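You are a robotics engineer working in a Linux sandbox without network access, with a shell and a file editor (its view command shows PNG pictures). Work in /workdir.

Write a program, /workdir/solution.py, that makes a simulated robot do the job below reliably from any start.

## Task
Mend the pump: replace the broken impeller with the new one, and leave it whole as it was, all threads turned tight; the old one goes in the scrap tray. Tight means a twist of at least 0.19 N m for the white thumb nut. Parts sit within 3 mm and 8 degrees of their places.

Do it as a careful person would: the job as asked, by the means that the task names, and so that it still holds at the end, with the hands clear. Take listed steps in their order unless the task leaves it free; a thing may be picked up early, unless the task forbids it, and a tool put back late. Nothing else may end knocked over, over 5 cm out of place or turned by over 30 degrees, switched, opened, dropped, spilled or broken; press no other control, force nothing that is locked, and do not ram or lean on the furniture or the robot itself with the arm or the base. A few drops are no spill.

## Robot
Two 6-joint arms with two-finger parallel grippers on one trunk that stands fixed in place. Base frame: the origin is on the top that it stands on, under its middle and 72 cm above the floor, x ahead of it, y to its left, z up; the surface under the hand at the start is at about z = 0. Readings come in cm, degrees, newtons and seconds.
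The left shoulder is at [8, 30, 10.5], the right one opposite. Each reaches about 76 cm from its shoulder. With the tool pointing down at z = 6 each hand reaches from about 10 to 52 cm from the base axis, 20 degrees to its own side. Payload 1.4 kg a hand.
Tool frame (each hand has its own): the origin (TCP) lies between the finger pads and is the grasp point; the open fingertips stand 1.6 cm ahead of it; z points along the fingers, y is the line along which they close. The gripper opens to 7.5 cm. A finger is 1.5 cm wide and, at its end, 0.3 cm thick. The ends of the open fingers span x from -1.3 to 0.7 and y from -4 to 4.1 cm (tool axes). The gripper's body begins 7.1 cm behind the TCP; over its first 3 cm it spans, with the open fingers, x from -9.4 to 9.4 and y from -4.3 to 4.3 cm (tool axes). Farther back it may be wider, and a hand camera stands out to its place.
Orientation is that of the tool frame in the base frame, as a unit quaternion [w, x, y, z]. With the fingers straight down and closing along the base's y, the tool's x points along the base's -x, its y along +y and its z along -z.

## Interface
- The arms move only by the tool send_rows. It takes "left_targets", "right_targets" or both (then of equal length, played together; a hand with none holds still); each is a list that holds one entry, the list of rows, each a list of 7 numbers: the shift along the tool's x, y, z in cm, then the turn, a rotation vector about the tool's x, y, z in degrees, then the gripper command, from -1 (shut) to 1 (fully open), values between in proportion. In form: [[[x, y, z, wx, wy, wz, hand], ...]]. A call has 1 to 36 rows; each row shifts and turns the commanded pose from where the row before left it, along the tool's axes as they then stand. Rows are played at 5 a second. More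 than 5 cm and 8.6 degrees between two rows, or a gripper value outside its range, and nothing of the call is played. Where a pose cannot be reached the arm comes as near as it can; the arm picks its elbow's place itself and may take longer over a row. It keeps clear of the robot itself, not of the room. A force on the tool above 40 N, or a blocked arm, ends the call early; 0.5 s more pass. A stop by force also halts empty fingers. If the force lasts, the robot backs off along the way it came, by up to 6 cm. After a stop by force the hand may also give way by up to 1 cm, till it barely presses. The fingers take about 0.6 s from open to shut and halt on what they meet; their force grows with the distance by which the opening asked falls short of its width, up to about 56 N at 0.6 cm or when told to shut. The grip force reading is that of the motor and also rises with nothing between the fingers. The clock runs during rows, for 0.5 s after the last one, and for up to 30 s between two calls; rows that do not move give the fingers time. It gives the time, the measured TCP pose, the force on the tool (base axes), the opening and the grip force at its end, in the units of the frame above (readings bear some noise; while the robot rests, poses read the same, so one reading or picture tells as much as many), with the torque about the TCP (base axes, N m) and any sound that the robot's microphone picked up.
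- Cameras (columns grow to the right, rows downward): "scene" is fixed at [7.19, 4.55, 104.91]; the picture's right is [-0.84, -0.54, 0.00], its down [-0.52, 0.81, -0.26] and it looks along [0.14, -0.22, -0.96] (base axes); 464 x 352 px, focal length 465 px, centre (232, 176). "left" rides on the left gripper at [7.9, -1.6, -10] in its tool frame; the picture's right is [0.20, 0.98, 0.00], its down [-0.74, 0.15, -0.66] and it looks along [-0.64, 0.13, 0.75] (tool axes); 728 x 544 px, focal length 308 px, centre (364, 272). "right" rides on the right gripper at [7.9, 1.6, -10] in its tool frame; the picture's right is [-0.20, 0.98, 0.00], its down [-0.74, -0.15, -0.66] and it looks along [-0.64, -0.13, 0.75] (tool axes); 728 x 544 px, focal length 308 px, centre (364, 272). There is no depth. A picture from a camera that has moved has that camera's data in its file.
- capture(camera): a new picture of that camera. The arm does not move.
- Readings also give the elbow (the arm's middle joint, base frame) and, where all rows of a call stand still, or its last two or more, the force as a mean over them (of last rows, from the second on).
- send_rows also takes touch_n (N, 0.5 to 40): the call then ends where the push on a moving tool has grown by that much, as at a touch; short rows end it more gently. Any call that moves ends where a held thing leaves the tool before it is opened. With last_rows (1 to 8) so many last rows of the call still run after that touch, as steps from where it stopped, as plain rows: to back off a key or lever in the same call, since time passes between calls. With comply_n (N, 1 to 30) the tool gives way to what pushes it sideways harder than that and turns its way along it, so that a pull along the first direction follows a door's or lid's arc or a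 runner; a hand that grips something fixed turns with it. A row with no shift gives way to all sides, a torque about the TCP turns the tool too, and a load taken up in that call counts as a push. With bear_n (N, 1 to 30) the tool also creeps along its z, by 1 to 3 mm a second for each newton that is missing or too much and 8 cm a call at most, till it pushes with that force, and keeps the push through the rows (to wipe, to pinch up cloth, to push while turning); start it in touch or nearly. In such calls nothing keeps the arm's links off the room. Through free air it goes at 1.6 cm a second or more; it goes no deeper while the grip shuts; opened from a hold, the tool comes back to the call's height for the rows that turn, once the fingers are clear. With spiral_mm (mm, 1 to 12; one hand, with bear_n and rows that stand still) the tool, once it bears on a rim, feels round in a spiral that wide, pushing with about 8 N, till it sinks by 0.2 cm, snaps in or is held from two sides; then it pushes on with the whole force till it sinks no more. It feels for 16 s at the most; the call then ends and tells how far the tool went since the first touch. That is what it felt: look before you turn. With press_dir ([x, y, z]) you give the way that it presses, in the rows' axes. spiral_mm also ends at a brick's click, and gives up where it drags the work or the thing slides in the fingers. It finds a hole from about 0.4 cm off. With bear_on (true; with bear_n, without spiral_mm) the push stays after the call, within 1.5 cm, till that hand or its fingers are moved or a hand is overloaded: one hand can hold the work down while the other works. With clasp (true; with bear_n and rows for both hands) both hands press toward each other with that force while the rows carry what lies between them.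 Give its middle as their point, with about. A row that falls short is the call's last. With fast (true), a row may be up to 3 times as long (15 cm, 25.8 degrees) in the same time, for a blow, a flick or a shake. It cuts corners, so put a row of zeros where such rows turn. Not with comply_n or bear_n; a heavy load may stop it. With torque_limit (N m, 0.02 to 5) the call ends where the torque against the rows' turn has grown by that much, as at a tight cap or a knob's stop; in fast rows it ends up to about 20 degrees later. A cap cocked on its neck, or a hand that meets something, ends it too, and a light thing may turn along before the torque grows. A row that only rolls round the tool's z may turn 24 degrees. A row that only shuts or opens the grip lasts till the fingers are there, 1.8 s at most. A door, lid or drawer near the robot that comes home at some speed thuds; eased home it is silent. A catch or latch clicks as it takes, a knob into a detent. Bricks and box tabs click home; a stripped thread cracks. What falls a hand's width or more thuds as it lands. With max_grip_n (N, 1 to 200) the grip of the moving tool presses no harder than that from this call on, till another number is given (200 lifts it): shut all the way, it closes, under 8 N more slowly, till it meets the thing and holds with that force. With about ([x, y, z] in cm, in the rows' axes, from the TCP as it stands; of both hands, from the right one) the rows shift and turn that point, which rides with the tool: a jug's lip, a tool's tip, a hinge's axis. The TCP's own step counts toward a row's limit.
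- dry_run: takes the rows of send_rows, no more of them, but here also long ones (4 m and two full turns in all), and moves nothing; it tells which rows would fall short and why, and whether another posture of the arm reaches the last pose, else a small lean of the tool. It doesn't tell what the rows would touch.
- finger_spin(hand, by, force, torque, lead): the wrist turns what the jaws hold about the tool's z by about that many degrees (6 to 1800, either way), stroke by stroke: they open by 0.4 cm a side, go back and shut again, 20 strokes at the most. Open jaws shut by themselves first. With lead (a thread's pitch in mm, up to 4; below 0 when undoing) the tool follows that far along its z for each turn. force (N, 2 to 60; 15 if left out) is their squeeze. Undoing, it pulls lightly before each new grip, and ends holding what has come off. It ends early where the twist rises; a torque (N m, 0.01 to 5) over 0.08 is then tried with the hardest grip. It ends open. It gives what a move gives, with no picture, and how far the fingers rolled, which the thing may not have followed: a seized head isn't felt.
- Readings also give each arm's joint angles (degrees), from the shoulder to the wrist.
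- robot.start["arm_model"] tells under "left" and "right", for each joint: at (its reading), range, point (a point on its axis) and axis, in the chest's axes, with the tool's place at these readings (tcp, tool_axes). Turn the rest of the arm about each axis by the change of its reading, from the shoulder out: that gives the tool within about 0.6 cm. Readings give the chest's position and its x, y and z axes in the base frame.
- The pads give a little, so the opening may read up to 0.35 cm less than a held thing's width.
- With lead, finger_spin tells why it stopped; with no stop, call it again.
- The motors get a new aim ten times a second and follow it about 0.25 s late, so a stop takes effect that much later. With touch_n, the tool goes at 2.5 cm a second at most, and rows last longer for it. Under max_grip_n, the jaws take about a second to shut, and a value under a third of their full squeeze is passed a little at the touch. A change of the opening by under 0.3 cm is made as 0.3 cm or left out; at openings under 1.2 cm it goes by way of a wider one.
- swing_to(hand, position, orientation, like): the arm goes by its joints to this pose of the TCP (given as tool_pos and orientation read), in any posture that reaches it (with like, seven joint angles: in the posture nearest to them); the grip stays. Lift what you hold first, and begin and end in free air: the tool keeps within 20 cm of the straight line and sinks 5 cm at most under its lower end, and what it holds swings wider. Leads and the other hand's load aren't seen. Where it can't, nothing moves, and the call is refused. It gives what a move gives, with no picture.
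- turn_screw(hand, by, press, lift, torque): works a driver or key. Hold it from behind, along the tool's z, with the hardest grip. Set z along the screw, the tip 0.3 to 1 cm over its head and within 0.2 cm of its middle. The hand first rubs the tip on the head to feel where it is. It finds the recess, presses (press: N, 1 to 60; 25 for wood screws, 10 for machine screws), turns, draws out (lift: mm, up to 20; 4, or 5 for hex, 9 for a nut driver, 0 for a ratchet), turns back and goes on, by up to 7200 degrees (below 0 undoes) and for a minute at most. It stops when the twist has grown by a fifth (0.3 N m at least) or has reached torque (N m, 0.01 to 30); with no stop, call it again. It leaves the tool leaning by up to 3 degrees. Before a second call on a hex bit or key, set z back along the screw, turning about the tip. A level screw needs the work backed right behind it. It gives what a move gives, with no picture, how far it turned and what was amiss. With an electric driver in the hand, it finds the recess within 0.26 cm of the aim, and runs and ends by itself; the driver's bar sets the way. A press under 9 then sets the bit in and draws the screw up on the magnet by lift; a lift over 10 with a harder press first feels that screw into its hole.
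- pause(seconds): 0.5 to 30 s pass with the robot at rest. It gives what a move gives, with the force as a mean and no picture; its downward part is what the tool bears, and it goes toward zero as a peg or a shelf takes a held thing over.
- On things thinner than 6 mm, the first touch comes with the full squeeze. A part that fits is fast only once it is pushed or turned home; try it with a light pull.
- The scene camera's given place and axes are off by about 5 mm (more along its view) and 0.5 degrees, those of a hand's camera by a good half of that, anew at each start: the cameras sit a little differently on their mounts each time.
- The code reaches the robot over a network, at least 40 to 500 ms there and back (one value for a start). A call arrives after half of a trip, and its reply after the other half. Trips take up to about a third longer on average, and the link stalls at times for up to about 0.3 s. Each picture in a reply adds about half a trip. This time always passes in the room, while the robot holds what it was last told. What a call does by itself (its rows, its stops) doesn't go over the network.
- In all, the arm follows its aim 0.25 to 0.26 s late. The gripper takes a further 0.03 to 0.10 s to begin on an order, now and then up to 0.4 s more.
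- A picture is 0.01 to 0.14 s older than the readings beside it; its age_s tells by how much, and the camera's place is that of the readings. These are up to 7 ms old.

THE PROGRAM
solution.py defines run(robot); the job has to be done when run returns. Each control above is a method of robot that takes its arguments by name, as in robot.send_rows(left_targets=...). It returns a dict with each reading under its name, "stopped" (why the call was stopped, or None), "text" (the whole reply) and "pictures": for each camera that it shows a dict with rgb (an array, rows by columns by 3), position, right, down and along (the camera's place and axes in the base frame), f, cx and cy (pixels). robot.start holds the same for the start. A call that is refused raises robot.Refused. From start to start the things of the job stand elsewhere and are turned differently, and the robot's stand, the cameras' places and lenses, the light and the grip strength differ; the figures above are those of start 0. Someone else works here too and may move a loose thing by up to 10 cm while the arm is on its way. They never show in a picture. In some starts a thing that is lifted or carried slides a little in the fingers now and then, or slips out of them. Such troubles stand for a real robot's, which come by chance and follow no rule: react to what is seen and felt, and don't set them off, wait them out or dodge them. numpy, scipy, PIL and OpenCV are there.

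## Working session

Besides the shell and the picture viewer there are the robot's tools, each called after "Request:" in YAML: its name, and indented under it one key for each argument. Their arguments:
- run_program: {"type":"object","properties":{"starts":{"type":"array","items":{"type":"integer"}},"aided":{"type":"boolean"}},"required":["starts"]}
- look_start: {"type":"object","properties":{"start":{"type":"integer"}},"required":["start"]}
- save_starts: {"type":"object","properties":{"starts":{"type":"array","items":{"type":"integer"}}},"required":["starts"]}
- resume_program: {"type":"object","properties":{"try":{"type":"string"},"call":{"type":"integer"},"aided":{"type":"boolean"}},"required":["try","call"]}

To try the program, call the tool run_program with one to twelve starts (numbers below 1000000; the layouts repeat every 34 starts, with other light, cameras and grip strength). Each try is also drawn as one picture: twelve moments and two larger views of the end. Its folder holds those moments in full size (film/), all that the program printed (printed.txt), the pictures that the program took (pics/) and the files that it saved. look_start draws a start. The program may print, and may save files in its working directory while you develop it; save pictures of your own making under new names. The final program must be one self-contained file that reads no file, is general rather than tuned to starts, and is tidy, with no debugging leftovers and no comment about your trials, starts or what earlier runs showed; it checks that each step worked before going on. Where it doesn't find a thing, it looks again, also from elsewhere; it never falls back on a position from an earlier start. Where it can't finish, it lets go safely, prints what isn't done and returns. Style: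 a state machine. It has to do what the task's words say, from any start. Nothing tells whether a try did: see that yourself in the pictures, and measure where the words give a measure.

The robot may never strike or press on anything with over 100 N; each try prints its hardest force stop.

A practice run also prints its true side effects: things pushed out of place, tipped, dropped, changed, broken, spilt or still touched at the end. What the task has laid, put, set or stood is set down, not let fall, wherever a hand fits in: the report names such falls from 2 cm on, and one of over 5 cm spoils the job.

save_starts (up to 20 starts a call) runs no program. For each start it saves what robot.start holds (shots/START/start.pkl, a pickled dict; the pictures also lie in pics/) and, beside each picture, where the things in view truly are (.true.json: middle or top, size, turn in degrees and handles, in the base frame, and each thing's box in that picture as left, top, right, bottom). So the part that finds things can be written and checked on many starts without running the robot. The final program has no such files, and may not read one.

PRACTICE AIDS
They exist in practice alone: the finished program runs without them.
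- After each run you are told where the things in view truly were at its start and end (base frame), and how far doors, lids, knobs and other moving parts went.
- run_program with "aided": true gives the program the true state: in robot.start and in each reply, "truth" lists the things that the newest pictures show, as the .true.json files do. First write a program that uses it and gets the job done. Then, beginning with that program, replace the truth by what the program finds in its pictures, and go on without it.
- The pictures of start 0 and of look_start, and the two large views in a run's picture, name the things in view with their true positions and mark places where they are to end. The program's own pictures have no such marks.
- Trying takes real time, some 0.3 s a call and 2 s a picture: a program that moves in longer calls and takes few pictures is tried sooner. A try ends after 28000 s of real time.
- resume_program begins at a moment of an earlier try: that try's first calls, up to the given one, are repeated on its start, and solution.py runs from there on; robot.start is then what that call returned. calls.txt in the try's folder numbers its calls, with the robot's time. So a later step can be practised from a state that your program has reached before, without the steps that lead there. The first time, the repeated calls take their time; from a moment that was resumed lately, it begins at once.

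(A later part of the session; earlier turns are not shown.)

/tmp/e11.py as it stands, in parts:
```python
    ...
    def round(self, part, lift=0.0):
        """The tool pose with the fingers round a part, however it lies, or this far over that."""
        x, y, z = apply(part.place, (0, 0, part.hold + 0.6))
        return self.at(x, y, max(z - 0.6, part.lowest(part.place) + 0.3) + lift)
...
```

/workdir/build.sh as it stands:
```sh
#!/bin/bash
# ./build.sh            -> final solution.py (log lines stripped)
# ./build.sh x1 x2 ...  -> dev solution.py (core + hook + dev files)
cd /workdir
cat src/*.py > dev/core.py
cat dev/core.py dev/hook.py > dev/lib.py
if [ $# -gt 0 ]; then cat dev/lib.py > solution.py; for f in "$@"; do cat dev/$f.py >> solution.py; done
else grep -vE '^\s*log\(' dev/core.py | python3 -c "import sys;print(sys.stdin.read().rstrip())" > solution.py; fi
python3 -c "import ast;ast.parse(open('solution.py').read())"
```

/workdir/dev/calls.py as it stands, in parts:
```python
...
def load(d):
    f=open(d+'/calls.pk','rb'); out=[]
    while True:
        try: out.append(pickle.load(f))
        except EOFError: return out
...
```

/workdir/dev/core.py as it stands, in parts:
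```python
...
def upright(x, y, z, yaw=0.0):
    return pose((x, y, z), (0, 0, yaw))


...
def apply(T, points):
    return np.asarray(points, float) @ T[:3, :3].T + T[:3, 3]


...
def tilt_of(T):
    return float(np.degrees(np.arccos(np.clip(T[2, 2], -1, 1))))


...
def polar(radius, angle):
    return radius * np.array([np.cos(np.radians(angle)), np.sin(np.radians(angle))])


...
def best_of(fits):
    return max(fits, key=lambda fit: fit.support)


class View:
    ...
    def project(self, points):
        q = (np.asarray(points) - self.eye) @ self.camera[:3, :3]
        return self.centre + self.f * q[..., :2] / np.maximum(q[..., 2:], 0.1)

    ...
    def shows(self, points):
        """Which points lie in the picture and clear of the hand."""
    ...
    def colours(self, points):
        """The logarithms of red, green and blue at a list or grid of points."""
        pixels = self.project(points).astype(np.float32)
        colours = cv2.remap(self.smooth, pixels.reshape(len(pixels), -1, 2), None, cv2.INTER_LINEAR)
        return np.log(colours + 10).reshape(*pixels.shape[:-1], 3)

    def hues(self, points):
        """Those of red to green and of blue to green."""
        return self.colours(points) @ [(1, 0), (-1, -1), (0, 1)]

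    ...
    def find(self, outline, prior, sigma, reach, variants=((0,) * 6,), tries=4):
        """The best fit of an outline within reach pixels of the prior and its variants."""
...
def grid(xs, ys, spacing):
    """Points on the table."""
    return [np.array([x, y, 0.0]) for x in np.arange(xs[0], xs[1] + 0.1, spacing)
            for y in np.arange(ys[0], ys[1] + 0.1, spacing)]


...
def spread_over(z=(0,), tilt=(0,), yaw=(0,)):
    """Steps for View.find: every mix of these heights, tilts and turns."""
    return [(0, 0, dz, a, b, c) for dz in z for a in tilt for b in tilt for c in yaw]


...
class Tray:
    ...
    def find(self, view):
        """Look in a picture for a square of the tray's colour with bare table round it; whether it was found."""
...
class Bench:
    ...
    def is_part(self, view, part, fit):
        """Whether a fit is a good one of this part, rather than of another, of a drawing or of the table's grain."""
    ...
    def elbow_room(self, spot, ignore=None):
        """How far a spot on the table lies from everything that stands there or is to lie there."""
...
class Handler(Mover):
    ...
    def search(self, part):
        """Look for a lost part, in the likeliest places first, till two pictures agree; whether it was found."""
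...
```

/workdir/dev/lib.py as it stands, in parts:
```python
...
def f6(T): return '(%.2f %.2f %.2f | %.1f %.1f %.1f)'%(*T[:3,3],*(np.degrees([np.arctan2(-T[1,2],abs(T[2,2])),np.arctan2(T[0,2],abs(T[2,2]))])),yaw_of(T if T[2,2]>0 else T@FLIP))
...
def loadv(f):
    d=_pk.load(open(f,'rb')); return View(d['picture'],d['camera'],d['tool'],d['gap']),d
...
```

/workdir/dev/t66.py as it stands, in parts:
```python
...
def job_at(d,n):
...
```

```bash
cd /workdir && cat src/f1_mover.py; cat dev/t66.py | head -60; cat dev/hook.py | head -80
```

```text
# ---------------------------------------------------------------- getting about

class Mover:
    """An arm at the bench: it finds its way between the things there, and keeps the pump in sight."""

    ROLLS = (0, 20, -20, 40, -40, 60, -60, 80, -80, 100, -100)

    def __init__(self, arm, bench):
        self.arm, self.bench = arm, bench
        self.load = None
        self.other = None  # the other arm, which is parked while this one works
        self.folded = tilt_of(arm.read @ FLIP) > 45
        self.parked = False
        self.waiting = np.zeros((0, 4))  # the spheres that this arm takes up while the other one works

    @property
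    def grip(self):
        """The upright frame between the fingertips."""
        return self.arm.tool @ inv(LEANING)

    @property
    def hang(self):
        """How far the load hangs under the fingertips."""
        return max(self.load.hold, -self.load.lowest(LEANING @ self.load.held)) if self.load else 0.0

    def outward(self, spot):
        return bearing(np.asarray(spot)[:2] - self.arm.base)

    # ---- reach

    def room(self, tool, obstacle, closely=False):
        """How far the arm stays from the shelf, and from an obstacle, at a tool pose; below 0 if it cannot be there."""
        arm, bench = self.arm, self.bench
        joints = arm.attains(tool, 4) if bench.headroom(tool, closely) > (0.7 if closely else 1.0) else None
        if joints is None:
            return -9.0
        body = arm.body(joints)
        return min(bench.shelf_room(body), apart(body, obstacle))

    def is_free(self, tool, closely=False):
        return self.room(tool, self.other.waiting, closely) > 2.2

    def can_reach(self, spot, heights, yaw, lean=15):
        return all(self.is_free(gripping(*spot[:2], z, yaw, lean)) for z in heights)

    def best_yaw(self, spot, heights, rolls=ROLLS):
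        yaws = (self.outward(spot) + roll for roll in rolls)
        return next((yaw for yaw in yaws if self.can_reach(spot, heights, yaw)), None)

    def heights_at(self, spot, part):
        """The least and greatest height of the fingertips as they take or leave a part at this spot."""
        return self.bench.floor(spot) + part.hold, self.bench.passing_height(spot) + part.hold

    def reaches(self, spot, part):
        return self.best_yaw(spot, self.heights_at(spot, part)) is not None

    # ---- moving

    def check_grip(self):
        """Notice if the load is lost."""
        if self.load and self.arm.gap < self.load.narrowest - 0.7:
            log("dropped", self.arm)
            part, self.load = self.load, None
            part.place = levelled(self.arm.tool @ part.held, 0)
            part.lost = part.fallen = True
            raise Trouble(f"the {part.name} slipped out of the fingers")

    def move(self, *steps, **options):
        """Play the steps; gives why it stopped, or None."""
        self.parked = False
        stop = self.arm.go(*steps, **options)
        self.check_grip()
        return stop

    def glide(self, *steps, **options):
        """Play steps that should meet nothing. What stops the left forearm is the shelf, nearer than was thought."""
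        stop = self.move(*steps, **options)
        if stop:
            if "forearm" in stop and self.arm.side == "left":
                self.bench.shelf = self.bench.shelf - (1, 1.5, 0)
            raise Trouble(f"the {self.arm.side} arm was stopped: {stop}")

    def trim(self, target):
        """If the hand has come to rest well off a target in free air, bring its command in step and go there again."""
        if self.arm.astray:
            log("trim", offset(self.arm.read, self.arm.command))
            self.arm.catch_up()
            self.glide(target, 3, shift=1)

    def route(self, ends, pull, sway, lateness):
        """Tool poses round the arm's foot, from one end (radius, bearing, roll, height) to the other.

        Midway they are drawn in by pull and swung forward by sway; the wrist rolls early or late.
        """
        change = ends[1] - ends[0]
        length = np.hypot(abs(change[0]) + 2 * pull, np.radians(abs(change[1]) + 2 * sway) * ends[0][0])
        path = []
        for t in np.linspace(0, 1, int(max(length / 2.5, abs(change[1] + change[2]) / 12)) + 2):
            radius, out, roll, z = ends[0] + change * (t, t, t ** lateness, t)
            out -= np.clip(out, -sway, sway) * np.sin(np.pi * t)
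            spot = self.arm.base + polar(radius - pull * np.sin(np.pi * t), out)
            path.append(gripping(*spot, max(z, self.bench.passing_height(spot) + self.hang), out + roll))
        return path

    def route_end(self, tool):
        """Where a route (radius, bearing, roll, height) ends over a tool pose, or as near to that as the arm can be."""
        grip = tool @ inv(LEANING)
        radius, out = norm(grip[:2, 3] - self.arm.base), self.outward(grip[:3, 3])
        rolls = wrap(yaw_of(grip) - out) * np.linspace(1, 0, 7)
        for reach in np.linspace(radius, 30, 7):
            spot = self.arm.base + polar(reach, out)
            yaw = self.best_yaw(spot, [self.bench.passing_height(spot) + self.hang], rolls)
            if yaw is not None:
                return np.array([reach, out, yaw - out, grip[2, 3]])
        return np.array([radius, out, rolls[0], grip[2, 3]])

    def best_route(self, target):
        """The plainest route over a tool pose that is free, or else the one that is most nearly so."""
        ends, routes = [self.route_end(self.arm.tool), self.route_end(target)], []
        for sway, lateness, pull in product((0, 20), (1, 0.5, 2), (0, 4, 8)):
            route = self.route(ends, pull, sway, lateness)
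            routes.append((sum(not self.is_free(tool) for tool in route[1:-1]), route))
            if not routes[-1][0]:
                break
        return min(routes, key=lambda option: option[0])[1]

    def travel(self, target, rest=4):
        """Go up, across and down again to a tool pose."""
        path = self.best_route(target)
        self.glide(path[0], 1, *path[1:], 1, target, rest, shift=3.0, turn=14)
        self.trim(target)
        if norm((self.arm.tool - target)[:3, 3]) > 2.5:
            raise Trouble(f"the {self.arm.side} arm was held up on its way")

    @property
    def widest(self):
        """The farthest bearing to which the raised arm may swing out."""
        arm, bench = self.arm, self.bench
        for azimuth in range(30, -60, -5):
            ray = [(*(arm.base + polar(r, -azimuth * arm.mirror)), 37, 6) for r in range(0, 40, 2)]
            if bench.shelf is None or bench.shelf_room(np.array(ray)) > 3:
                break
        return -azimuth * arm.mirror

    def high_pose(self, inward=0, radius=17.0):
        """A pose with the hand high, turned in by this angle from the widest bearing."""
        yaw = np.clip(self.widest + inward * self.arm.mirror, -60, 60)
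        return pointing_down(*(self.arm.base + polar(radius, yaw)), 15.0, yaw)

    def folded_pose(self, azimuth):
        """The arm folded as far as its readings allow, so that it passes under the shelf."""
        read = gripping(*(self.arm.base + polar(25.5, azimuth)), 11.2, azimuth, 56)
        return self.arm.correction(self.arm.solve(read)) @ read

    @property
    def rest_azimuth(self):
        """How far the folded arm swings out: not far under the shelf, where other things stand."""
        aside = self.bench.shelf[1] + 7 - self.arm.base[1] if self.arm.side == "left" else 99
        return -self.arm.mirror * float(np.degrees(np.arcsin(np.clip(aside / 25, 0, 0.5))))

    def curve(self, start, end):
        """Tool poses from one to another, round the arm's foot; the arm swings early and stretches late."""
        first, last = (upright(*self.arm.base, 0, self.outward(tool[:3, 3])) for tool in (start, end))
        near = inv(first) @ start
        change, swing = offset(near, inv(last) @ end), yaw_of(last) - yaw_of(first)
        return [first @ upright(0, 0, 0, t * swing) @ near @ pose(t * t * change[:3], t * t * change[3:])
                for t in np.linspace(0, 1, int(abs(swing) / 7 + norm(change[:3]) / 4) + 2)[1:]]

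    def swing_folded(self, azimuth):
        folded = self.folded_pose(self.outward(self.arm.tool[:3, 3]))
        self.folded = True
        self.glide(folded, *self.curve(folded, self.folded_pose(azimuth)), 2)
        self.trim(self.folded_pose(azimuth))

    def unfold(self):
        if self.folded:
            self.swing_folded(self.widest)
            self.glide(self.high_pose(), 2)
            self.folded = False

    def stand_by(self, inward=0, radius=17.0):
        """Take the hand to a high pose."""
        self.unfold()
        here, tool = self.arm.tool, self.high_pose(inward, radius)
        if self.arm.sightings:
            self.travel(tool)
        else:
            self.glide(shifted(here, (0, 0, max(14.5 - here[2, 3], 0))), 1, tool, 4)

    def park(self):
        """Fold the arm, and swing it out of the other one's way."""
        if not self.parked:
            if not self.folded:
                self.stand_by()
            self.swing_folded(self.rest_azimuth)
            self.parked = True

    # ---- looking

    def check_camera(self):
        for inward, radius in ((0, 24), (15, 27), (30, 24), (45, 27)):
            if not self.arm.checked:
                self.arm.go(7.5)
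                self.stand_by(inward, radius)
                self.arm.find_fingers()
        if not self.arm.checked:
            raise Trouble(f"the {self.arm.side} camera does not make out its fingers")

    def loaded(self, shape, view):
        """The pump's outline with the load in front of it."""
        if self.load:
            shape.join(self.load.outline, inv(self.bench.pump) @ view.tool @ self.load.held, edges=False)
        return shape

    def calibrate(self):
        """Learn the arm's errors, and the pump's place, from three views of the pump."""
        arm, bench = self.arm, self.bench
        arm.sightings = []
        for rolls in ((0, 20, -20, 40, -40), (-70, -50, -30), (70, 50, 30)):
            yaw = self.best_yaw(bench.pump[:2, 3], [14], rolls)
            if yaw is None:
                continue
            self.travel(gripping(*bench.pump[:2, 3], 14, yaw), 6)
            view = arm.look()
            shape = self.loaded(bench.pump_outline(), view)
            fit = view.locate(shape, bench.pump, 0.75)
            log("first", view, fit)
            if fit.score > 0.6:
                bench.pump = levelled(arm.learn(view, shape, fit.place, 0, anchored=True), 9)
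        if not arm.sightings:
            raise Moved(f"the {arm.side} camera does not find the pump")

    def see_pump(self, view=None, learn=False):
        """Update the pump's pose from a picture."""
        view, bench = view or self.arm.look(), self.bench
        shape = self.loaded(bench.pump_outline(), view)
        fit = view.locate(shape, bench.pump, 0.62)
        log("pump", view, fit)
        if fit.score < (0.42 if self.load and not learn else 0.52):  # close over the pump, a load shades its rim
            raise Moved("the pump is not where it was")
        place = self.arm.learn(view, shape, fit.place, 0) if learn and fit.score > 0.7 else fit.place
        bench.pump = levelled(place, 9)

    def see_load(self, view):
        """Update how the load sits in the fingers; whether that is still much as it was gripped."""
        part = self.load
        prior = view.tool @ part.gripped
        slides = [(0, 0, z, *(view.tool[:3, 1] * angle)) for z in np.arange(part.hold - part.height, 0.5, 0.3)
                  for angle in range(-30, 31, 5)]
        depths = view.depths(apply(prior, part.outline.middle), np.linspace(-0.5, 0.5, 5))
        firm = view.find(part.outline, prior, (0.4, 0.4, 0.4, 0.3, 0.3, 1), 10, depths)
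        loose = view.find(part.outline, prior, (1, 1, 1, 8, 8, 8), 16, slides, 12)
        fit = loose if loose.support > firm.support + 0.08 else firm
        change = displacement(prior, fit.place, part.outline.middle)
        slid = fit is loose and (norm(change[:3]) > 1.0 or norm(change[3:5]) > max(4, 11 / part.outline.size))
        log("load", view, fit)
        log("slid" if slid else "  firm", (round(firm.support, 2), round(loose.support, 2), change))
        if fit.score > 0.4:
            sight = apply(fit.place, part.outline.middle) - view.eye
            part.held = inv(view.tool) @ shifted(fit.place, sight / sight[2] * part.misjudged)
        return fit.score > 0.4 and not slid

    def check_load(self):
        """Take a picture in which the load has to sit as it was gripped."""
        view = self.arm.look()
        if not self.see_load(view):
            raise Trouble(f"the {self.load.name} has slid in the fingers")
        return view


import sys,glob,re,io,contextlib,pickle
from lib import *
import lib
lib.KEEP[0]=False
class U(pickle.Unpickler):
    def find_class(s,m,n):
        if m=='sol' and n=='_spy': return lambda:None
        return globals()[n] if m=='sol' else super().find_class(m,n)
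def job_at(d,n):
    fs=sorted(f for f in glob.glob(d+'/state_*') if int(f.split('_')[2])<n)
    job,_=U(open(fs[-1],'rb')).load(); B=Bench()
    for p,q in zip(job.bench.parts,B.parts):
        for k,v in vars(q).items():
            if k in ('tilts','warmth','outline','leeway','all_round','rim') or not hasattr(p,k): setattr(p,k,v)
    import types
    for w in job.workers: w.arm.robot=types.SimpleNamespace(start=pickle.load(open('shots/7/start.pkl','rb')))
    return job
if __name__=='__main__':
  for f,src,k,spot in [('runs/030_start428/v189_thumb_nut_3.pkl','runs/029_start428',2,(35.9,-31))]+[(f,'runs/029_start423',4,(33,-28)) for f in sorted(glob.glob('runs/029_start423/v2[45]*_search.pkl'))]:
    v,d=loadv(f); job=job_at(src,174 if k==2 else 243); p=job.bench.parts[k]
    o=io.StringIO()
    with contextlib.redirect_stdout(o): fit=job.main.make_out(v,p,[np.array([*spot,0])] if k==2 else [s for s in grid((10,50),(-50,10),4) if v.shows(s[None])[0]],6 if k==2 else 4,p.tilts)
    print(f[5:],fit and (round(fit.score,2),round(tilt_of(fit.place)),apply(fit.place,p.outline.middle)),re.findall(r'warmth (.*)',o.getvalue()))
import pickle as _pk
np.set_printoptions(suppress=True,precision=2,linewidth=220)
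def f6(T): return '(%.2f %.2f %.2f | %.1f %.1f %.1f)'%(*T[:3,3],*(np.degrees([np.arctan2(-T[1,2],abs(T[2,2])),np.arctan2(T[0,2],abs(T[2,2]))])),yaw_of(T if T[2,2]>0 else T@FLIP))
_STD=('clock','left_','right_','chest','text','truth','pictures','stopped',"right joints","left joints")
def st(a,tag=''):
    r=a.reply; ex={k:v for k,v in r.items() if not k.startswith(_STD)}
    print(f"{tag} t={r['clock']} #{_N[0]} tool={f6(a.tool)} F={a.force} Tq={a.torque} gap={a.gap} gf={r[a.side+'_finger_force']} J={a.joints[[3,5]]} stop={r['stopped']} {ex or ''}")
_N=[0]; _LOG=[]
class Spy:
    def __init__(s,r): s._r=r; s.start=r.start; s.Refused=r.Refused; s.truth=r.start.get('truth')
    def __getattr__(s,n):
        f=getattr(s._r,n)
        def g(**k):
            _N[0]+=1; o=f(**k)
            _pk.dump((_N[0],n,k,{a:b for a,b in o.items() if a not in('pictures','text')},{c:{a:b for a,b in p.items() if a!='rgb'} for c,p in o.get('pictures',{}).items()}),open('calls.pk','ab'))
            if o.get('truth'): s.truth=o['truth']
            return o
        return g
def tr(robot,*names):
    print('   truth:','; '.join(f"{t['name']} {t['centre']} y{t['yaw']} t{t.get('tilt')}" for t in robot.truth if 'centre' in t and any(n in t['name'] for n in names)))
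def draw(v,items,sc=2):
    im=cv2.resize(v.rgb,None,fx=sc,fy=sc,interpolation=cv2.INTER_CUBIC)
    for o,T in items:
        _,u,n=v.trace(o,T)
        for p in u: cv2.circle(im,(int(round((p[0]+.5)*sc-.5)),int(round((p[1]+.5)*sc-.5))),1,(255,0,255),-1)
    return im
def keep(v,tag,**k):
    _pk.dump(dict(picture=dict(rgb=v.rgb,f=v.f,cx=v.centre[0]+.5,cy=v.centre[1]+.5),camera=v.camera,tool=v.tool,gap=v.gap,**k),open(f'v{_N[0]:03d}_{tag}.pkl','wb'))
    cv2.imwrite(f'v{_N[0]:03d}_{tag}.png',v.rgb[...,::-1])
def loadv(f):
    d=_pk.load(open(f,'rb')); return View(d['picture'],d['camera'],d['tool'],d['gap']),d
def save(n,im): cv2.imwrite(n,im[...,::-1])
_SPY=[None]
def _spy(): return _SPY[0]
Spy.__reduce_ex__=lambda s,p:(_spy,())
def tshort(names=None,near=None):
    T=_SPY[0].truth or []
    return ' '.join(f"{t['name'].split()[-1] if 'impeller' not in t['name'] else t['name'][:3]}{t['centre']}y{t['yaw']:.0f}t{t.get('tilt')}".replace(', ',',') for t in T if 'centre' in t and 'leaflet' not in t['name'] and (near is None or norm(np.array(t['centre'][:2])-near[:2])<3.0))
KEEP=[True]
def log(tag,x=None,fit=None,shape=None):
    if isinstance(x,View):
        print(f"  #{_N[0]} see {tag} {fit.score:.2f} n={fit.count} {f6(fit.place)} | {tshort(near=fit.place[:3,3])}" if fit else f"  #{_N[0]} pic {tag}")
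        if KEEP[0]: keep(x,tag.replace(' ','_'),P=fit.place if fit else None)
    elif isinstance(x,Arm):
        r=x.reply; G=x.tool@inv(LEANING); C=x.aim@inv(LEANING)
        ex={k:v for k,v in r.items() if not k.startswith(_STD)}
        print(f"  #{_N[0]} t={r['clock']} {tag} {f6(G)} lag={C[:3,3]-G[:3,3]} F={x.force} Tz={x.torque[2]} gap={x.gap} {(r['stopped'] or '')[:70]} {ex or ''} | {tshort(near=G[:3,3])}")
    elif isinstance(x,Exception):
        if not isinstance(x,Trouble):
            import traceback; print('BUG',traceback.format_exc())
    elif type(x).__name__=='Job':
        print(f"== {x.state.__name__} #{_N[0]} t={x.main.arm.reply['clock']}"); checkpoint(x,x.state.__name__,False)
    else: print(f"  #{_N[0]} {tag}",'' if x is None else x)
def checkpoint(obj,tag,say=True):
    import sys,types
    m=sys.modules['sol']=types.ModuleType('sol')
    for n,o in list(globals().items()):
        if isinstance(o,(type,types.FunctionType)) and o.__module__ in('<run_path>','sol'): o.__module__='sol'; setattr(m,n,o)
    _pk.dump((obj,_N[0]),open(f'state_{_N[0]:03d}_{tag}.pk','wb'))
def restore(robot,blob):
    import base64,zlib,io
    class U(_pk.Unpickler):
        def find_class(s,m,n): return globals()[{'Worker':'Fitter'}.get(n,n)] if m=='sol' else super().find_class(m,n)
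    obj,_N[0]=U(io.BytesIO(zlib.decompress(base64.b64decode(blob)))).load(); return obj
def upgrade(job):
    for w in job.workers: w.arm.robot.start['pictures'].setdefault(w.arm.side,next(iter(w.arm.robot.start['pictures'].values()),None))
    for w in job.workers:
        a=w.arm
        if not hasattr(a,'datum'):
            ahead=pointing_down(*(a.base+(34,0)),11.4,0); a.datum=a.influence(a.solve(ahead),ahead[:3,3])*np.c_[[1,1,0,0,0,0]]
        if 'folded' not in vars(w): w.folded=w.parked
        if not hasattr(a,'checked'):
            a.checked=a.mount is not None; a.mount=a.given_mount if a.mount is None else a.mount
            w.waiting=a.body(a.solve(w.folded_pose(w.rest_azimuth)))
    return job
```

```bash
cd /workdir && ./build.sh xa && ls runs/03[478]_start*/v*_old_impeller.pkl | wc -l; ls runs/03[478]_start*/v*_new_impeller.pkl | wc -l; cat > dev/t90.py <<'E'
from t66 import *
rows={'old':[], 'new':[]}
for kind in ('old','new'):
  for f in sorted(glob.glob(f'runs/03[2-8]_start*/v*_{kind}_impeller.pkl')):
    v,d=loadv(f)
    if d['P'] is None: continue
    n=int(re.search(r'/v(\d+)_',f)[1]); dd=f.rsplit('/',1)[0]
    try: job=job_at(dd,n)
    except Exception as e: continue
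    B=job.bench; part=getattr(B,kind); place=d['P']
    table = np.array([s for s in grid((2, 50), (-56, 56), 4) if B.elbow_room(s[:2]) > 0.5])
    table = table[v.shows(table)]
    if len(table)<3: print(f,'no table'); continue
    plain = np.percentile(v.hues(table) @ (1, -1), 75)
    face = np.array([v.camera[:3, :2] @ polar(share * min(part.radius, 2.5), angle) for share in (0.4, 0.7) for angle in range(0, 360, 20)])
    pts=apply(place, part.outline.middle) + face
    w=v.hues(pts) @ (1, -1)
    br=v.colours(pts).mean(1); tb=np.median(v.colours(table).mean(1))
    rows[kind].append((f[5:],plain,*np.percentile(w,(20,50,80)),np.median(br)-tb,tilt_of(place),place[2,3]))
for k,r in rows.items():
    a=np.array([x[1:] for x in r]); print(k,len(a))
    for nm,col in (('plain',a[:,0]),('w20',a[:,1]),('w50',a[:,2]),('w80',a[:,3]),('d20',a[:,1]-a[:,0]),('d50',a[:,2]-a[:,0]),('d80',a[:,3]-a[:,0]),('bright',a[:,4])):
        print('  ',nm,np.percentile(col,(0,3,10,50,90,97,100)))
pickle.dump(rows,open('/tmp/imp.pk','wb'))
E
timeout 550 python3 dev/t90.py
```

```text
68
158
old 110
   plain [0.21 0.54 0.61 0.71 0.84 0.88 0.92]
   w20 [0.12 0.18 0.27 0.72 0.84 0.9  0.92]
   w50 [0.18 0.24 0.6  0.82 0.97 1.03 1.12]
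   w80 [0.27 0.35 0.81 0.99 1.15 1.19 1.46]
   d20 [-0.76 -0.69 -0.44  0.    0.12  0.17  0.22]
   d50 [-0.7  -0.59 -0.04  0.13  0.24  0.3   0.41]
   d80 [-0.62 -0.53  0.08  0.28  0.42  0.49  0.67]
   bright [-2.24 -1.94 -1.63 -1.06 -0.55 -0.29  0.14]
new 253
   plain [0.55 0.61 0.67 0.76 0.89 0.94 1.03]
   w20 [-0.31 -0.17 -0.08  0.06  0.2   0.27  0.78]
   w50 [-0.04 -0.02 -0.01  0.12  0.3   0.4   0.89]
   w80 [-0.01  0.01  0.02  0.21  0.47  0.6   1.01]
   d20 [-1.11 -0.97 -0.85 -0.71 -0.58 -0.53 -0.08]
   d50 [-0.83 -0.79 -0.74 -0.65 -0.48 -0.43  0.02]
   d80 [-0.79 -0.73 -0.7  -0.57 -0.33 -0.27  0.15]
   bright [-2.08 -0.8  -0.63 -0.13  0.36  0.41  0.53]
```

```bash
cd /workdir && python3 - <<'E'
import pickle,numpy as np
r=pickle.load(open('/tmp/imp.pk','rb'))
print('old')
L=[]
for x in sorted(r['old'],key=lambda x:x[4]-x[1])[:14]: print(x[0],np.round(x[1:],2)); L.append(x[0])
print('new')
for x in sorted(r['new'],key=lambda x:-(x[2]-x[1]))[:10]: print(x[0],np.round(x[1:],2))
E
cat dev/show.py
```

```text
old
038_start459/v289_old_impeller.pkl [  0.92   0.21   0.26   0.3   -1.37 110.96  10.45]
038_start469/v241_old_impeller.pkl [0.87 0.12 0.18 0.31 0.14 0.7  0.33]
038_start459/v257_old_impeller.pkl [  0.85   0.15   0.27   0.29  -1.44 112.49  10.44]
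038_start459/v254_old_impeller.pkl [  0.83   0.21   0.26   0.27  -1.42 113.03  10.48]
038_start469/v243_old_impeller.pkl [ 0.88  0.17  0.22  0.45 -0.29  0.36  0.26]
038_start469/v253_old_impeller.pkl [ 0.83  0.17  0.24  0.6  -0.22  0.93  0.43]
032_start475/v175_old_impeller.pkl [ 0.75  0.2   0.55  0.75 -2.04  0.77  6.53]
038_start459/v307_old_impeller.pkl [  0.82   0.21   0.24   0.82  -0.66 146.15  10.91]
032_start450/v213_old_impeller.pkl [ 0.75  0.53  0.72  0.81 -1.58  0.29  0.01]
033_start470/v194_old_impeller.pkl [ 0.83  0.72  0.81  0.9  -0.85  0.52  0.06]
038_start475/v204_old_impeller.pkl [  0.77   0.33   0.67   0.84  -2.14 126.72   2.33]
038_start470/v216_old_impeller.pkl [ 0.8   0.56  0.78  0.88 -1.81  0.64 -0.09]
032_start470/v198_old_impeller.pkl [ 0.81  0.72  0.8   0.88 -0.95  9.68  0.37]
032_start475/v173_old_impeller.pkl [ 0.75  0.28  0.7   0.84 -1.25  0.24  6.54]
new
038_start469/v317_new_impeller.pkl [ 0.86  0.78  0.89  1.01 -1.13  1.05 -0.2 ]
038_start469/v319_new_impeller.pkl [ 0.84  0.51  0.72  0.93 -2.08  0.8  -0.23]
034_start1032/v033_new_impeller.pkl [ 0.58  0.1   0.18  0.24 -0.51  0.24  0.29]
032_start462/v037_new_impeller.pkl [ 0.67  0.17  0.21  0.38 -0.53  0.13  0.44]
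034_start1047/v033_new_impeller.pkl [ 0.61  0.1   0.18  0.24 -0.47  1.4   0.35]
032_start471/v033_new_impeller.pkl [ 0.74  0.23  0.31  0.43 -0.57  0.13  0.25]
033_start471/v033_new_impeller.pkl [ 0.75  0.23  0.32  0.42 -0.58  0.09  0.23]
038_start462/v033_new_impeller.pkl [ 0.69  0.17  0.22  0.35 -0.45  0.3   0.5 ]
038_start473/v223_new_impeller.pkl [ 0.66  0.12  0.23  0.34 -0.72  0.71  0.09]
038_start467/v040_new_impeller.pkl [ 0.66  0.12  0.18  0.33 -0.27  0.77  0.21]
# show.py out file:shape ... draws the saved fit (P) on saved views
from lib import *
import sys,glob
B=Bench()
def shape(n):
    b=Bench()
    if n.startswith('pump'):
        for p in b.parts: p.fitted=False
        for ch in n[4:]:
            {'c':b.cover,'1':b.nuts[0],'2':b.nuts[1],'3':b.nuts[2],'k':b.cap,'i':b.new}[ch].fitted=True
        return b.pump_outline()
    return dict(nut=B.nuts[0].outline,cap=B.cap.outline,cover=B.cover.outline,new=B.new.outline,old=B.old.outline,none=Outline().ring((0,0,0),0.01,1))[n]
def pic(spec,sc=1):
    f,n,*box=spec.split(':'); f=sorted(glob.glob(f))[0]; v,d=loadv(f)
    im=draw(v,[(shape(n),d['P'])] if d['P'] is not None else [],sc if not box else 3)
    if box:
        h=int(box[0]); c=v.project(apply(d['P'],shape(n).middle)).astype(int); c=np.clip(c,h,v.size-h)*3
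        im=im[c[1]-3*h:c[1]+3*h,c[0]-3*h:c[0]+3*h]; im=cv2.resize(im,(544,544),interpolation=cv2.INTER_AREA)
        im=np.pad(im,((0,0),(92,92),(0,0)))
    im=np.ascontiguousarray(im); cv2.putText(im,f.split('runs/')[-1],(5,15),0,0.5,(0,255,0),1); return im
if __name__=='__main__':
    ims=[pic(s) for s in sys.argv[2:]]; c=int(sys.argv[1])
    while len(ims)%c: ims.append(0*ims[0])
    save('/tmp/m.png',np.vstack([np.hstack(ims[i:i+c]) for i in range(0,len(ims),c)]))
```

```bash
cd /workdir && grep -n "slipped\|dropped\|INJ\|inject" runs/038_start462/log.txt | head; grep -n "search\|==" runs/038_start462/log.txt | tail -40 | cut -c1-200; ls runs/038_start462 | grep -v "^v\|state_"; ls runs/038_start462/film
```

```text
102:  #134 t=464.7 dropped (25.45 -14.26 13.95 | 0.1 0.1 40.6) lag=[0.04 0.17 0.  ] F=[0.5 0.5 0.6] Tz=-0.02 gap=0.0  {'heard': 'thud'} | 
103:take_off_nut: the thumb nut 3 slipped out of the fingers
212:  #269 t=755.3 dropped (28.88 -12.53 14.45 | 0.5 -0.4 37.5) lag=[-0.05  0.09 -0.15] F=[2.2 1.9 1.9] Tz=0.01 gap=0.0   | 
213:fit_cover: the cover slipped out of the fingers
403:  #476 pic search
405:  #478 see search 0.64 n=203 (7.31 -22.10 3.61 | 9.3 37.4 37.3) | 
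407:  #480 see search 0.70 n=82 (17.38 -11.13 9.38 | -13.2 17.8 -99.2) | nut[15.8,-10.0,13.9]y160t1
409:  #482 pic search
411:  #484 pic search
413:  #486 pic search
415:  #488 pic search
417:  #495 pic search
419:  #497 pic search
421:  #499 pic search
423:  #501 pic search
425:  #503 see search 0.63 n=151 (20.57 -5.86 9.59 | 2.0 22.4 -123.6) | body[20.9,-7.9,5.2]y-129t0 cover[21.7,-8.6,10.0]y-129t0 cap[20.9,-7.9,10.3]y-129t0
427:  #505 see search 0.63 n=306 (25.83 12.36 6.50 | -2.1 -44.2 -174.7) | 
429:  #507 pic search
431:  #509 pic search
433:  #511 pic search
435:  #513 pic search
437:  #515 pic search
439:== back_off #515 t=2378.8
440:== put_in_order #516 t=2378.8
442:  #519 pic search
444:  #521 pic search
446:  #523 see search 0.56 n=172 (43.42 -2.70 1.35 | 22.7 25.7 -93.3) | 
448:  #525 see search 0.61 n=131 (41.16 -8.58 2.03 | -2.2 2.3 -102.6) | 
450:  #527 pic search
452:  #529 pic search
454:  #531 pic search
456:  #533 pic search
458:  #535 pic search
460:  #537 pic search
462:  #539 pic search
464:  #546 pic search
466:  #548 pic search
468:  #550 pic search
470:  #552 pic search
472:  #554 pic search
474:  #556 pic search
476:  #558 pic search
478:  #561 pic search
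480:== give_up #561 t=2876.9
calls.pk
calls.txt
film
film.png
log.txt
pics
printed.txt
solution.py
00_0s.png
01_53s.png
02_116s.png
03_248s.png
04_393s.png
05_624s.png
06_885s.png
07_1124s.png
08_1425s.png
09_1977s.png
10_2469s.png
11_2899s.png
```

```bash
cd /workdir && grep -v "made out\|  firm\| load \|stroke\| pull " runs/038_start467/log.txt | tail -60 | cut -c1-210
```

```text
  #567 pic search
  #569 pic search
  #576 pic search
  #578 pic search
  #580 pic search
  #582 pic search
  #584 pic search
  #586 pic search
  #588 pic search
  #590 pic search
put_in_order: the thumb nut 1 is not to be found
== back_off #590 t=1914.5
== put_in_order #591 t=1918.4
  #594 see search 0.57 n=56 (27.08 -10.13 8.79 | 37.9 4.0 -114.9) | body[27.2,-12.7,5.2]y-88t0 new[27.2,-12.7,8.0]y-148t0 cover[28.2,-12.5,10.0]y-89t0 cap[27.2,-12.7,10.3]y-90t0
  #596 see search 0.61 n=88 (24.38 -11.90 1.86 | 90.0 89.9 -56.0) | body[27.2,-12.7,5.2]y-88t0 new[27.2,-12.7,8.0]y-148t0 cap[27.2,-12.7,10.3]y-90t0
  #598 pic search
  #600 pic search
  #602 pic search
  #604 pic search
  #606 see search 0.61 n=57 (25.50 -10.62 8.89 | 28.8 29.0 -74.8) | body[27.2,-12.7,5.2]y-88t0 new[27.2,-12.7,8.0]y-148t0 cap[27.2,-12.7,10.3]y-90t0
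  #606 retrieve (-15, 22, 2.0, 54, 42, 83, array([ 34.5, -28. ]))
  #609 pic thumb nut 1
  #613 t=2010.3 shut (24.33 -11.77 9.10 | -2.8 -2.6 -13.7) lag=[ 2.26  0.65 -0.02] F=[-6.4 -1.2  7.6] Tz=-0.09 gap=0.0  {'hardest press of base, trunk or arm so far': '38 N', 'stops so far': 1} | 
put_in_order: the fingers did not get the thumb nut 1
== back_off #614 t=2014.1
== put_in_order #615 t=2015.3
  #618 pic search
  #620 pic search
  #622 pic search
  #624 pic search
  #626 pic search
  #628 pic search
  #630 see search 0.63 n=84 (23.91 -11.50 9.91 | -89.8 90.0 36.0) | 
  #632 pic search
  #634 see search 0.68 n=79 (22.09 -11.62 2.06 | 86.8 -89.9 -148.1) | 
  #636 pic search
  #638 pic search
  #645 see search 0.61 n=51 (23.68 -21.02 2.01 | -90.0 90.0 49.6) | 
  #647 pic search
  #649 pic search
  #651 pic search
  #653 pic search
  #655 pic search
  #657 pic search
  #659 pic search
  #661 pic search
  #663 pic search
put_in_order: the thumb nut 1 is not to be found
== back_off #663 t=2119.5
== put_in_order #664 t=2119.5
  #667 pic search
  #669 pic search
  #671 pic search
  #673 see search 0.66 n=67 (53.81 14.91 1.29 | -90.0 -90.0 170.8) | nut[53.7,16.1,1.3]y56t90
  #675 pic search
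  #677 see search 0.62 n=64 (53.90 15.02 1.34 | -90.0 -90.0 170.3) | nut[53.7,16.1,1.3]y56t90
== screw_on_nut #677 t=2119.5
screw_on_nut: the fingers do not get at the thumb nut 1
== give_up #681 t=2265.7
Stopped at screw_on_nut. Not done: thumb nut 1, thumb nut 2, thumb nut 3.
```

View /workdir/runs/038_start462/film.png

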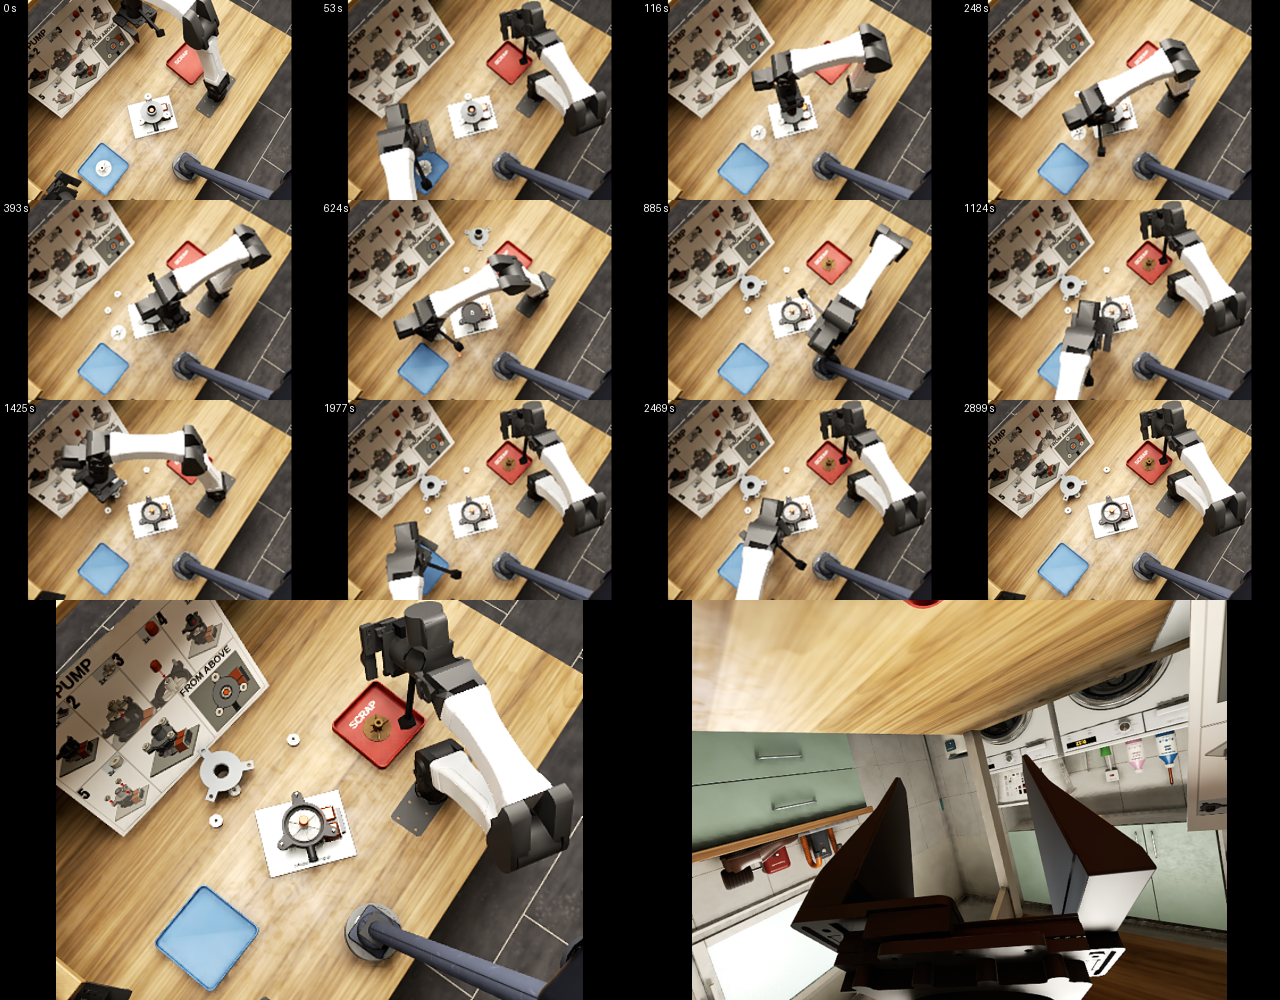

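View /workdir/runs/038_start467/film.png

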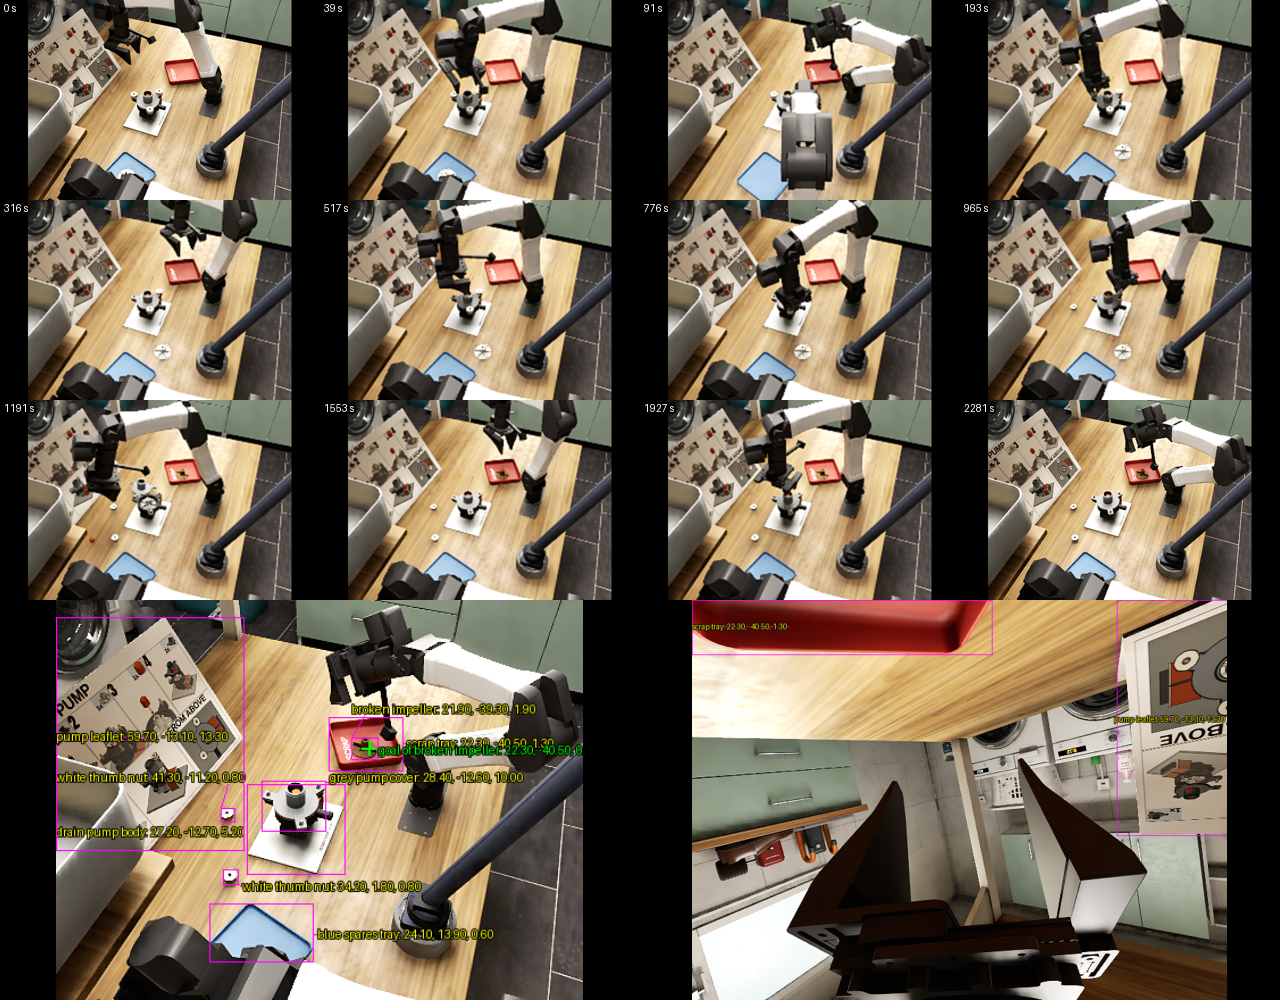

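```bash
cd /workdir && cat > dev/t91.py <<'E'
from t66 import *
job=job_at('runs/038_start462',275); B=job.bench; p=B.cover
for f in sorted(glob.glob('runs/038_start462/v2[789]*_search.pkl'))+sorted(glob.glob('runs/038_start462/v30*_search.pkl')):
    v,d=loadv(f)
    if not v.shows(np.array([[41,-8,1.]]))[0]: print(f[5:],'not shown'); continue
    fits=[]
    for yaw in range(0,120,10):
        fits.append(v.find(p.outline,upright(41,-8,0.7,yaw),(3,3,1.5,20,20,10),40,spread_over((0,0.6),range(-24,25,8),range(-24,25,8)),6))
    b=best_of(fits)
    print(f[5:],v.project(np.array([41,-8,1.])).round(),round(b.score,2),round(b.support,2),b.count,f6(b.place),B.is_part(v,p,b),'| had',d['P'] is not None and f6(d['P']))
E
timeout 550 python3 dev/t91.py; sed -n 213,245p runs/038_start462/log.txt | cut -c1-330
```

```text
038_start462/v273_search.pkl [354. 269.] 0.66 0.54 193 (40.57 -7.75 3.61 | 0.2 0.0 19.4) False | had False
038_start462/v275_search.pkl [175.  88.] 0.67 0.56 193 (40.65 -7.61 3.50 | -0.2 0.5 19.3) False | had False
038_start462/v277_search.pkl [449. 279.] 0.57 0.5 87 (42.21 -8.68 2.22 | -3.3 -2.2 18.4) True | had False
038_start462/v279_search.pkl [608.  17.] 0.56 0.47 137 (40.39 -7.93 3.09 | -0.4 0.1 19.1) False | had False
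038_start462/v281_search.pkl not shown
038_start462/v283_search.pkl not shown
038_start462/v285_search.pkl [241. 258.] 0.7 0.58 86 (45.93 -8.00 3.62 | -26.9 20.5 115.2) True | had False
038_start462/v287_search.pkl not shown
038_start462/v289_search.pkl [406. 353.] 0.89 0.73 82 (41.50 -7.84 3.77 | -3.3 -2.0 14.2) False | had False
038_start462/v291_search.pkl [404. 169.] 0.65 0.52 181 (40.81 -7.91 3.57 | -0.6 -0.5 19.1) False | had False
038_start462/v298_search.pkl [479. 220.] 0.58 0.49 166 (41.11 -6.89 3.63 | 0.5 -1.4 18.9) False | had False
038_start462/v300_search.pkl [623. 165.] 0.5 0.45 159 (39.79 -9.25 1.90 | 28.1 31.9 70.6) False | had False
038_start462/v302_search.pkl [309. 255.] 0.73 0.6 164 (41.87 -2.41 2.07 | 24.1 32.1 100.0) False | had False
038_start462/v304_search.pkl not shown
038_start462/v306_search.pkl [380. 313.] 0.74 0.59 156 (31.12 -10.00 -1.21 | 17.0 31.4 61.5) False | had False
038_start462/v308_search.pkl [428. 249.] 0.78 0.62 73 (44.54 -7.27 1.87 | 29.6 25.2 50.0) False | had (41.04 -8.63 2.10 | -2.2 2.4 -102.5)
fit_cover: the cover slipped out of the fingers
== back_off #269 t=755.3
== put_in_order #270 t=756.6
  #273   made out [(0.66, 0.5, 135, array([ 43.9, -17.2])), (0.35, 0.5, 0, array([21. , -8.3])), (0.34, 0.5, 0, array([21. , -8.3])), (0.33, 0.5, 1, array([21. , -8.3])), (0.32, 0.5, 9, array([20.9, -8.7])), (0.3, 0.5, 120, array([24.8, -4.1]))]
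  #273 pic search
  #275   made out [(0.45, 0.5, 132, array([18.8, -8.6])), (0.4, 0.5, 125, array([19. ,  3.9])), (0.38, 0.5, 124, array([18.3,  4.6])), (0.27, 0.5, 24, array([ 22.4, -11.6])), (0.27, 0.5, 122, array([17.7, -3. ])), (0.27, 0.5, 24, array([ 22.4, -11.6]))]
  #275 pic search
  #277   made out [(0.35, 0.5, 0, array([21.2, -8.3])), (0.35, 0.5, 0, array([21.2, -8.3])), (0.35, 0.5, 0, array([21.2, -8.3])), (0.3, 0.5, 0, array([21.2, -8.3])), (0.27, 0.5, 123, array([37.3, -5. ])), (0.26, 0.5, 116, array([20.1, -6. ]))]
  #277 pic search
  #279   made out [(0.63, 0.5, 133, array([ 44. , -19.2])), (0.62, 0.5, 133, array([ 43.9, -20.7])), (0.56, 0.5, 123, array([ 24.1, -26.6])), (0.56, 0.5, 123, array([ 24.1, -26.8])), (0.39, 0.5, 123, array([ 25.7, -27.6])), (0.25, 0.5, 124, array([ 44.2, -18.4]))]
  #279 pic search
  #281   made out [(0.48, 0.5, 140, array([17.8, -7.3])), (0.45, 0.5, 38, array([18.3, -8.5])), (0.42, 0.5, 38, array([18.1, -9.3])), (0.42, 0.5, 143, array([17.2, -7.5])), (0.33, 0.5, 136, array([20.8, -5.3])), (0.33, 0.5, 0, array([21.3, -7.8]))]
  #281 see search 0.69 n=204 (17.83 -7.26 14.23 | 2.6 -39.6 -149.7) | 
  #283   made out [(0.32, 0.5, 0, array([21.2, -8.3])), (0.32, 0.5, 0, array([21.1, -8.2])), (0.32, 0.5, 0, array([21.1, -8.2])), (0.3, 0.5, 123, array([25.6, -9.5])), (0.28, 0.5, 11, array([20.6, -7.7])), (0.27, 0.5, 1, array([21.1, -8.2]))]
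  #283 pic search
  #285   made out [(0.37, 0.5, 131, array([29. ,  8.1])), (0.37, 0.5, 133, array([20.5, -6.5])), (0.35, 0.5, 131, array([28.8, 10.6])), (0.29, 0.5, 0, array([21.4, -8. ])), (0.29, 0.5, 124, array([27.8, 10.5])), (0.28, 0.5, 124, array([21.9, -4.1]))]
  #285 pic search
  #287   made out [(0.5, 0.5, 141, array([-4.3, -9.1])), (0.5, 0.5, 127, array([  0.8, -16. ])), (0.48, 0.5, 127, array([  2.7, -15.4])), (0.36, 0.5, 22, array([ -8.1, -12.7])), (0.35, 0.5, 129, array([ 3.4, -4.1])), (0.33, 0.5, 123, array([  1. , -15.7]))]
  #287 pic search
  #289   made out [(0.54, 0.5, 120, array([15.3, -3.6])), (0.52, 0.5, 121, array([13.8, -4.3])), (0.41, 0.5, 1, array([21.4, -8. ])), (0.37, 0.5, 3, array([21.5, -8.1])), (0.33, 0.5, 0, array([21.3, -8.7])), (0.32, 0.5, 134, array([20.8, -7.5]))]
  #289 pic search
  #291   made out [(0.51, 0.5, 1, array([40.8, -7.9])), (0.51, 0.5, 1, array([40.8, -7.9])), (0.32, 0.5, 24, array([ 24.5, -31.1])), (0.29, 0.5, 135, array([ 42.5, -13.6])), (0.25, 0.5, 24, array([ 24.3, -30.6])), (0.24, 0.5, 141, array([40.9, -7.9]))]
  #291 pic search
  #298   made out [(0.47, 0.5, 36, array([41.1, -1.5])), (0.32, 0.5, 1, array([21.5, -7.5])), (0.32, 0.5, 1, array([21.5, -7.5])), (0.26, 0.5, 134, array([40.8, -6.8])), (0.24, 0.5, 116, array([23. , -9.4])), (0.23, 0.5, 21, array([38.6, -6.5]))]
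  #298 pic search
  #300   made out [(0.49, 0.5, 124, array([ 13.1, -15.2])), (0.42, 0.5, 124, array([ 11.8, -16.8])), (0.35, 0.5, 140, array([ 12.1, -12.8])), (0.34, 0.5, 1, array([21.5, -7.5])), (0.33, 0.5, 1, array([21.5, -7.5])), (0.33, 0.5, 1, array([21.5, -7.5]))]
  #300 pic search
  #302   made out [(0.53, 0.5, 34, array([41. , -0.8])), (0.52, 0.5, 34, array([41., -1.])), (0.45, 0.5, 132, array([28.9, 18.1])), (0.34, 0.5, 1, array([21.7, -7.6])), (0.34, 0.5, 1, array([21.7, -7.6])), (0.26, 0.5, 127, array([ 29.5, -12.2]))]
  #302 pic search
  #304   made out [(0.41, 0.5, 145, array([48.1, -6.1])), (0.38, 0.5, 1, array([21.6, -7.6])), (0.38, 0.5, 1, array([21.6, -7.7])), (0.33, 0.5, 116, array([24.2, -8.8])), (0.32, 0.5, 121, array([ 21.6, -10.3])), (0.3, 0.5, 1, array([21.6, -7.7]))]
  #304 pic search
  #306   made out [(0.52, 0.5, 156, array([21.5, -9.6])), (0.48, 0.5, 24, array([23.8, -6.7])), (0.44, 0.5, 23, array([22.7, -5.6])), (0.43, 0.5, 23, array([22.6, -5.4])), (0.39, 0.5, 1, array([22.2, -7.7])), (0.39, 0.5, 1, array([22.2, -7.6]))]
  #306 pic search
```

```bash
cd /workdir/dev && python3 show.py 2 "../runs/038_start462/v273_search.pkl:cover" "../runs/038_start462/v291_search.pkl:cover"
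```

```text
(no output)
```

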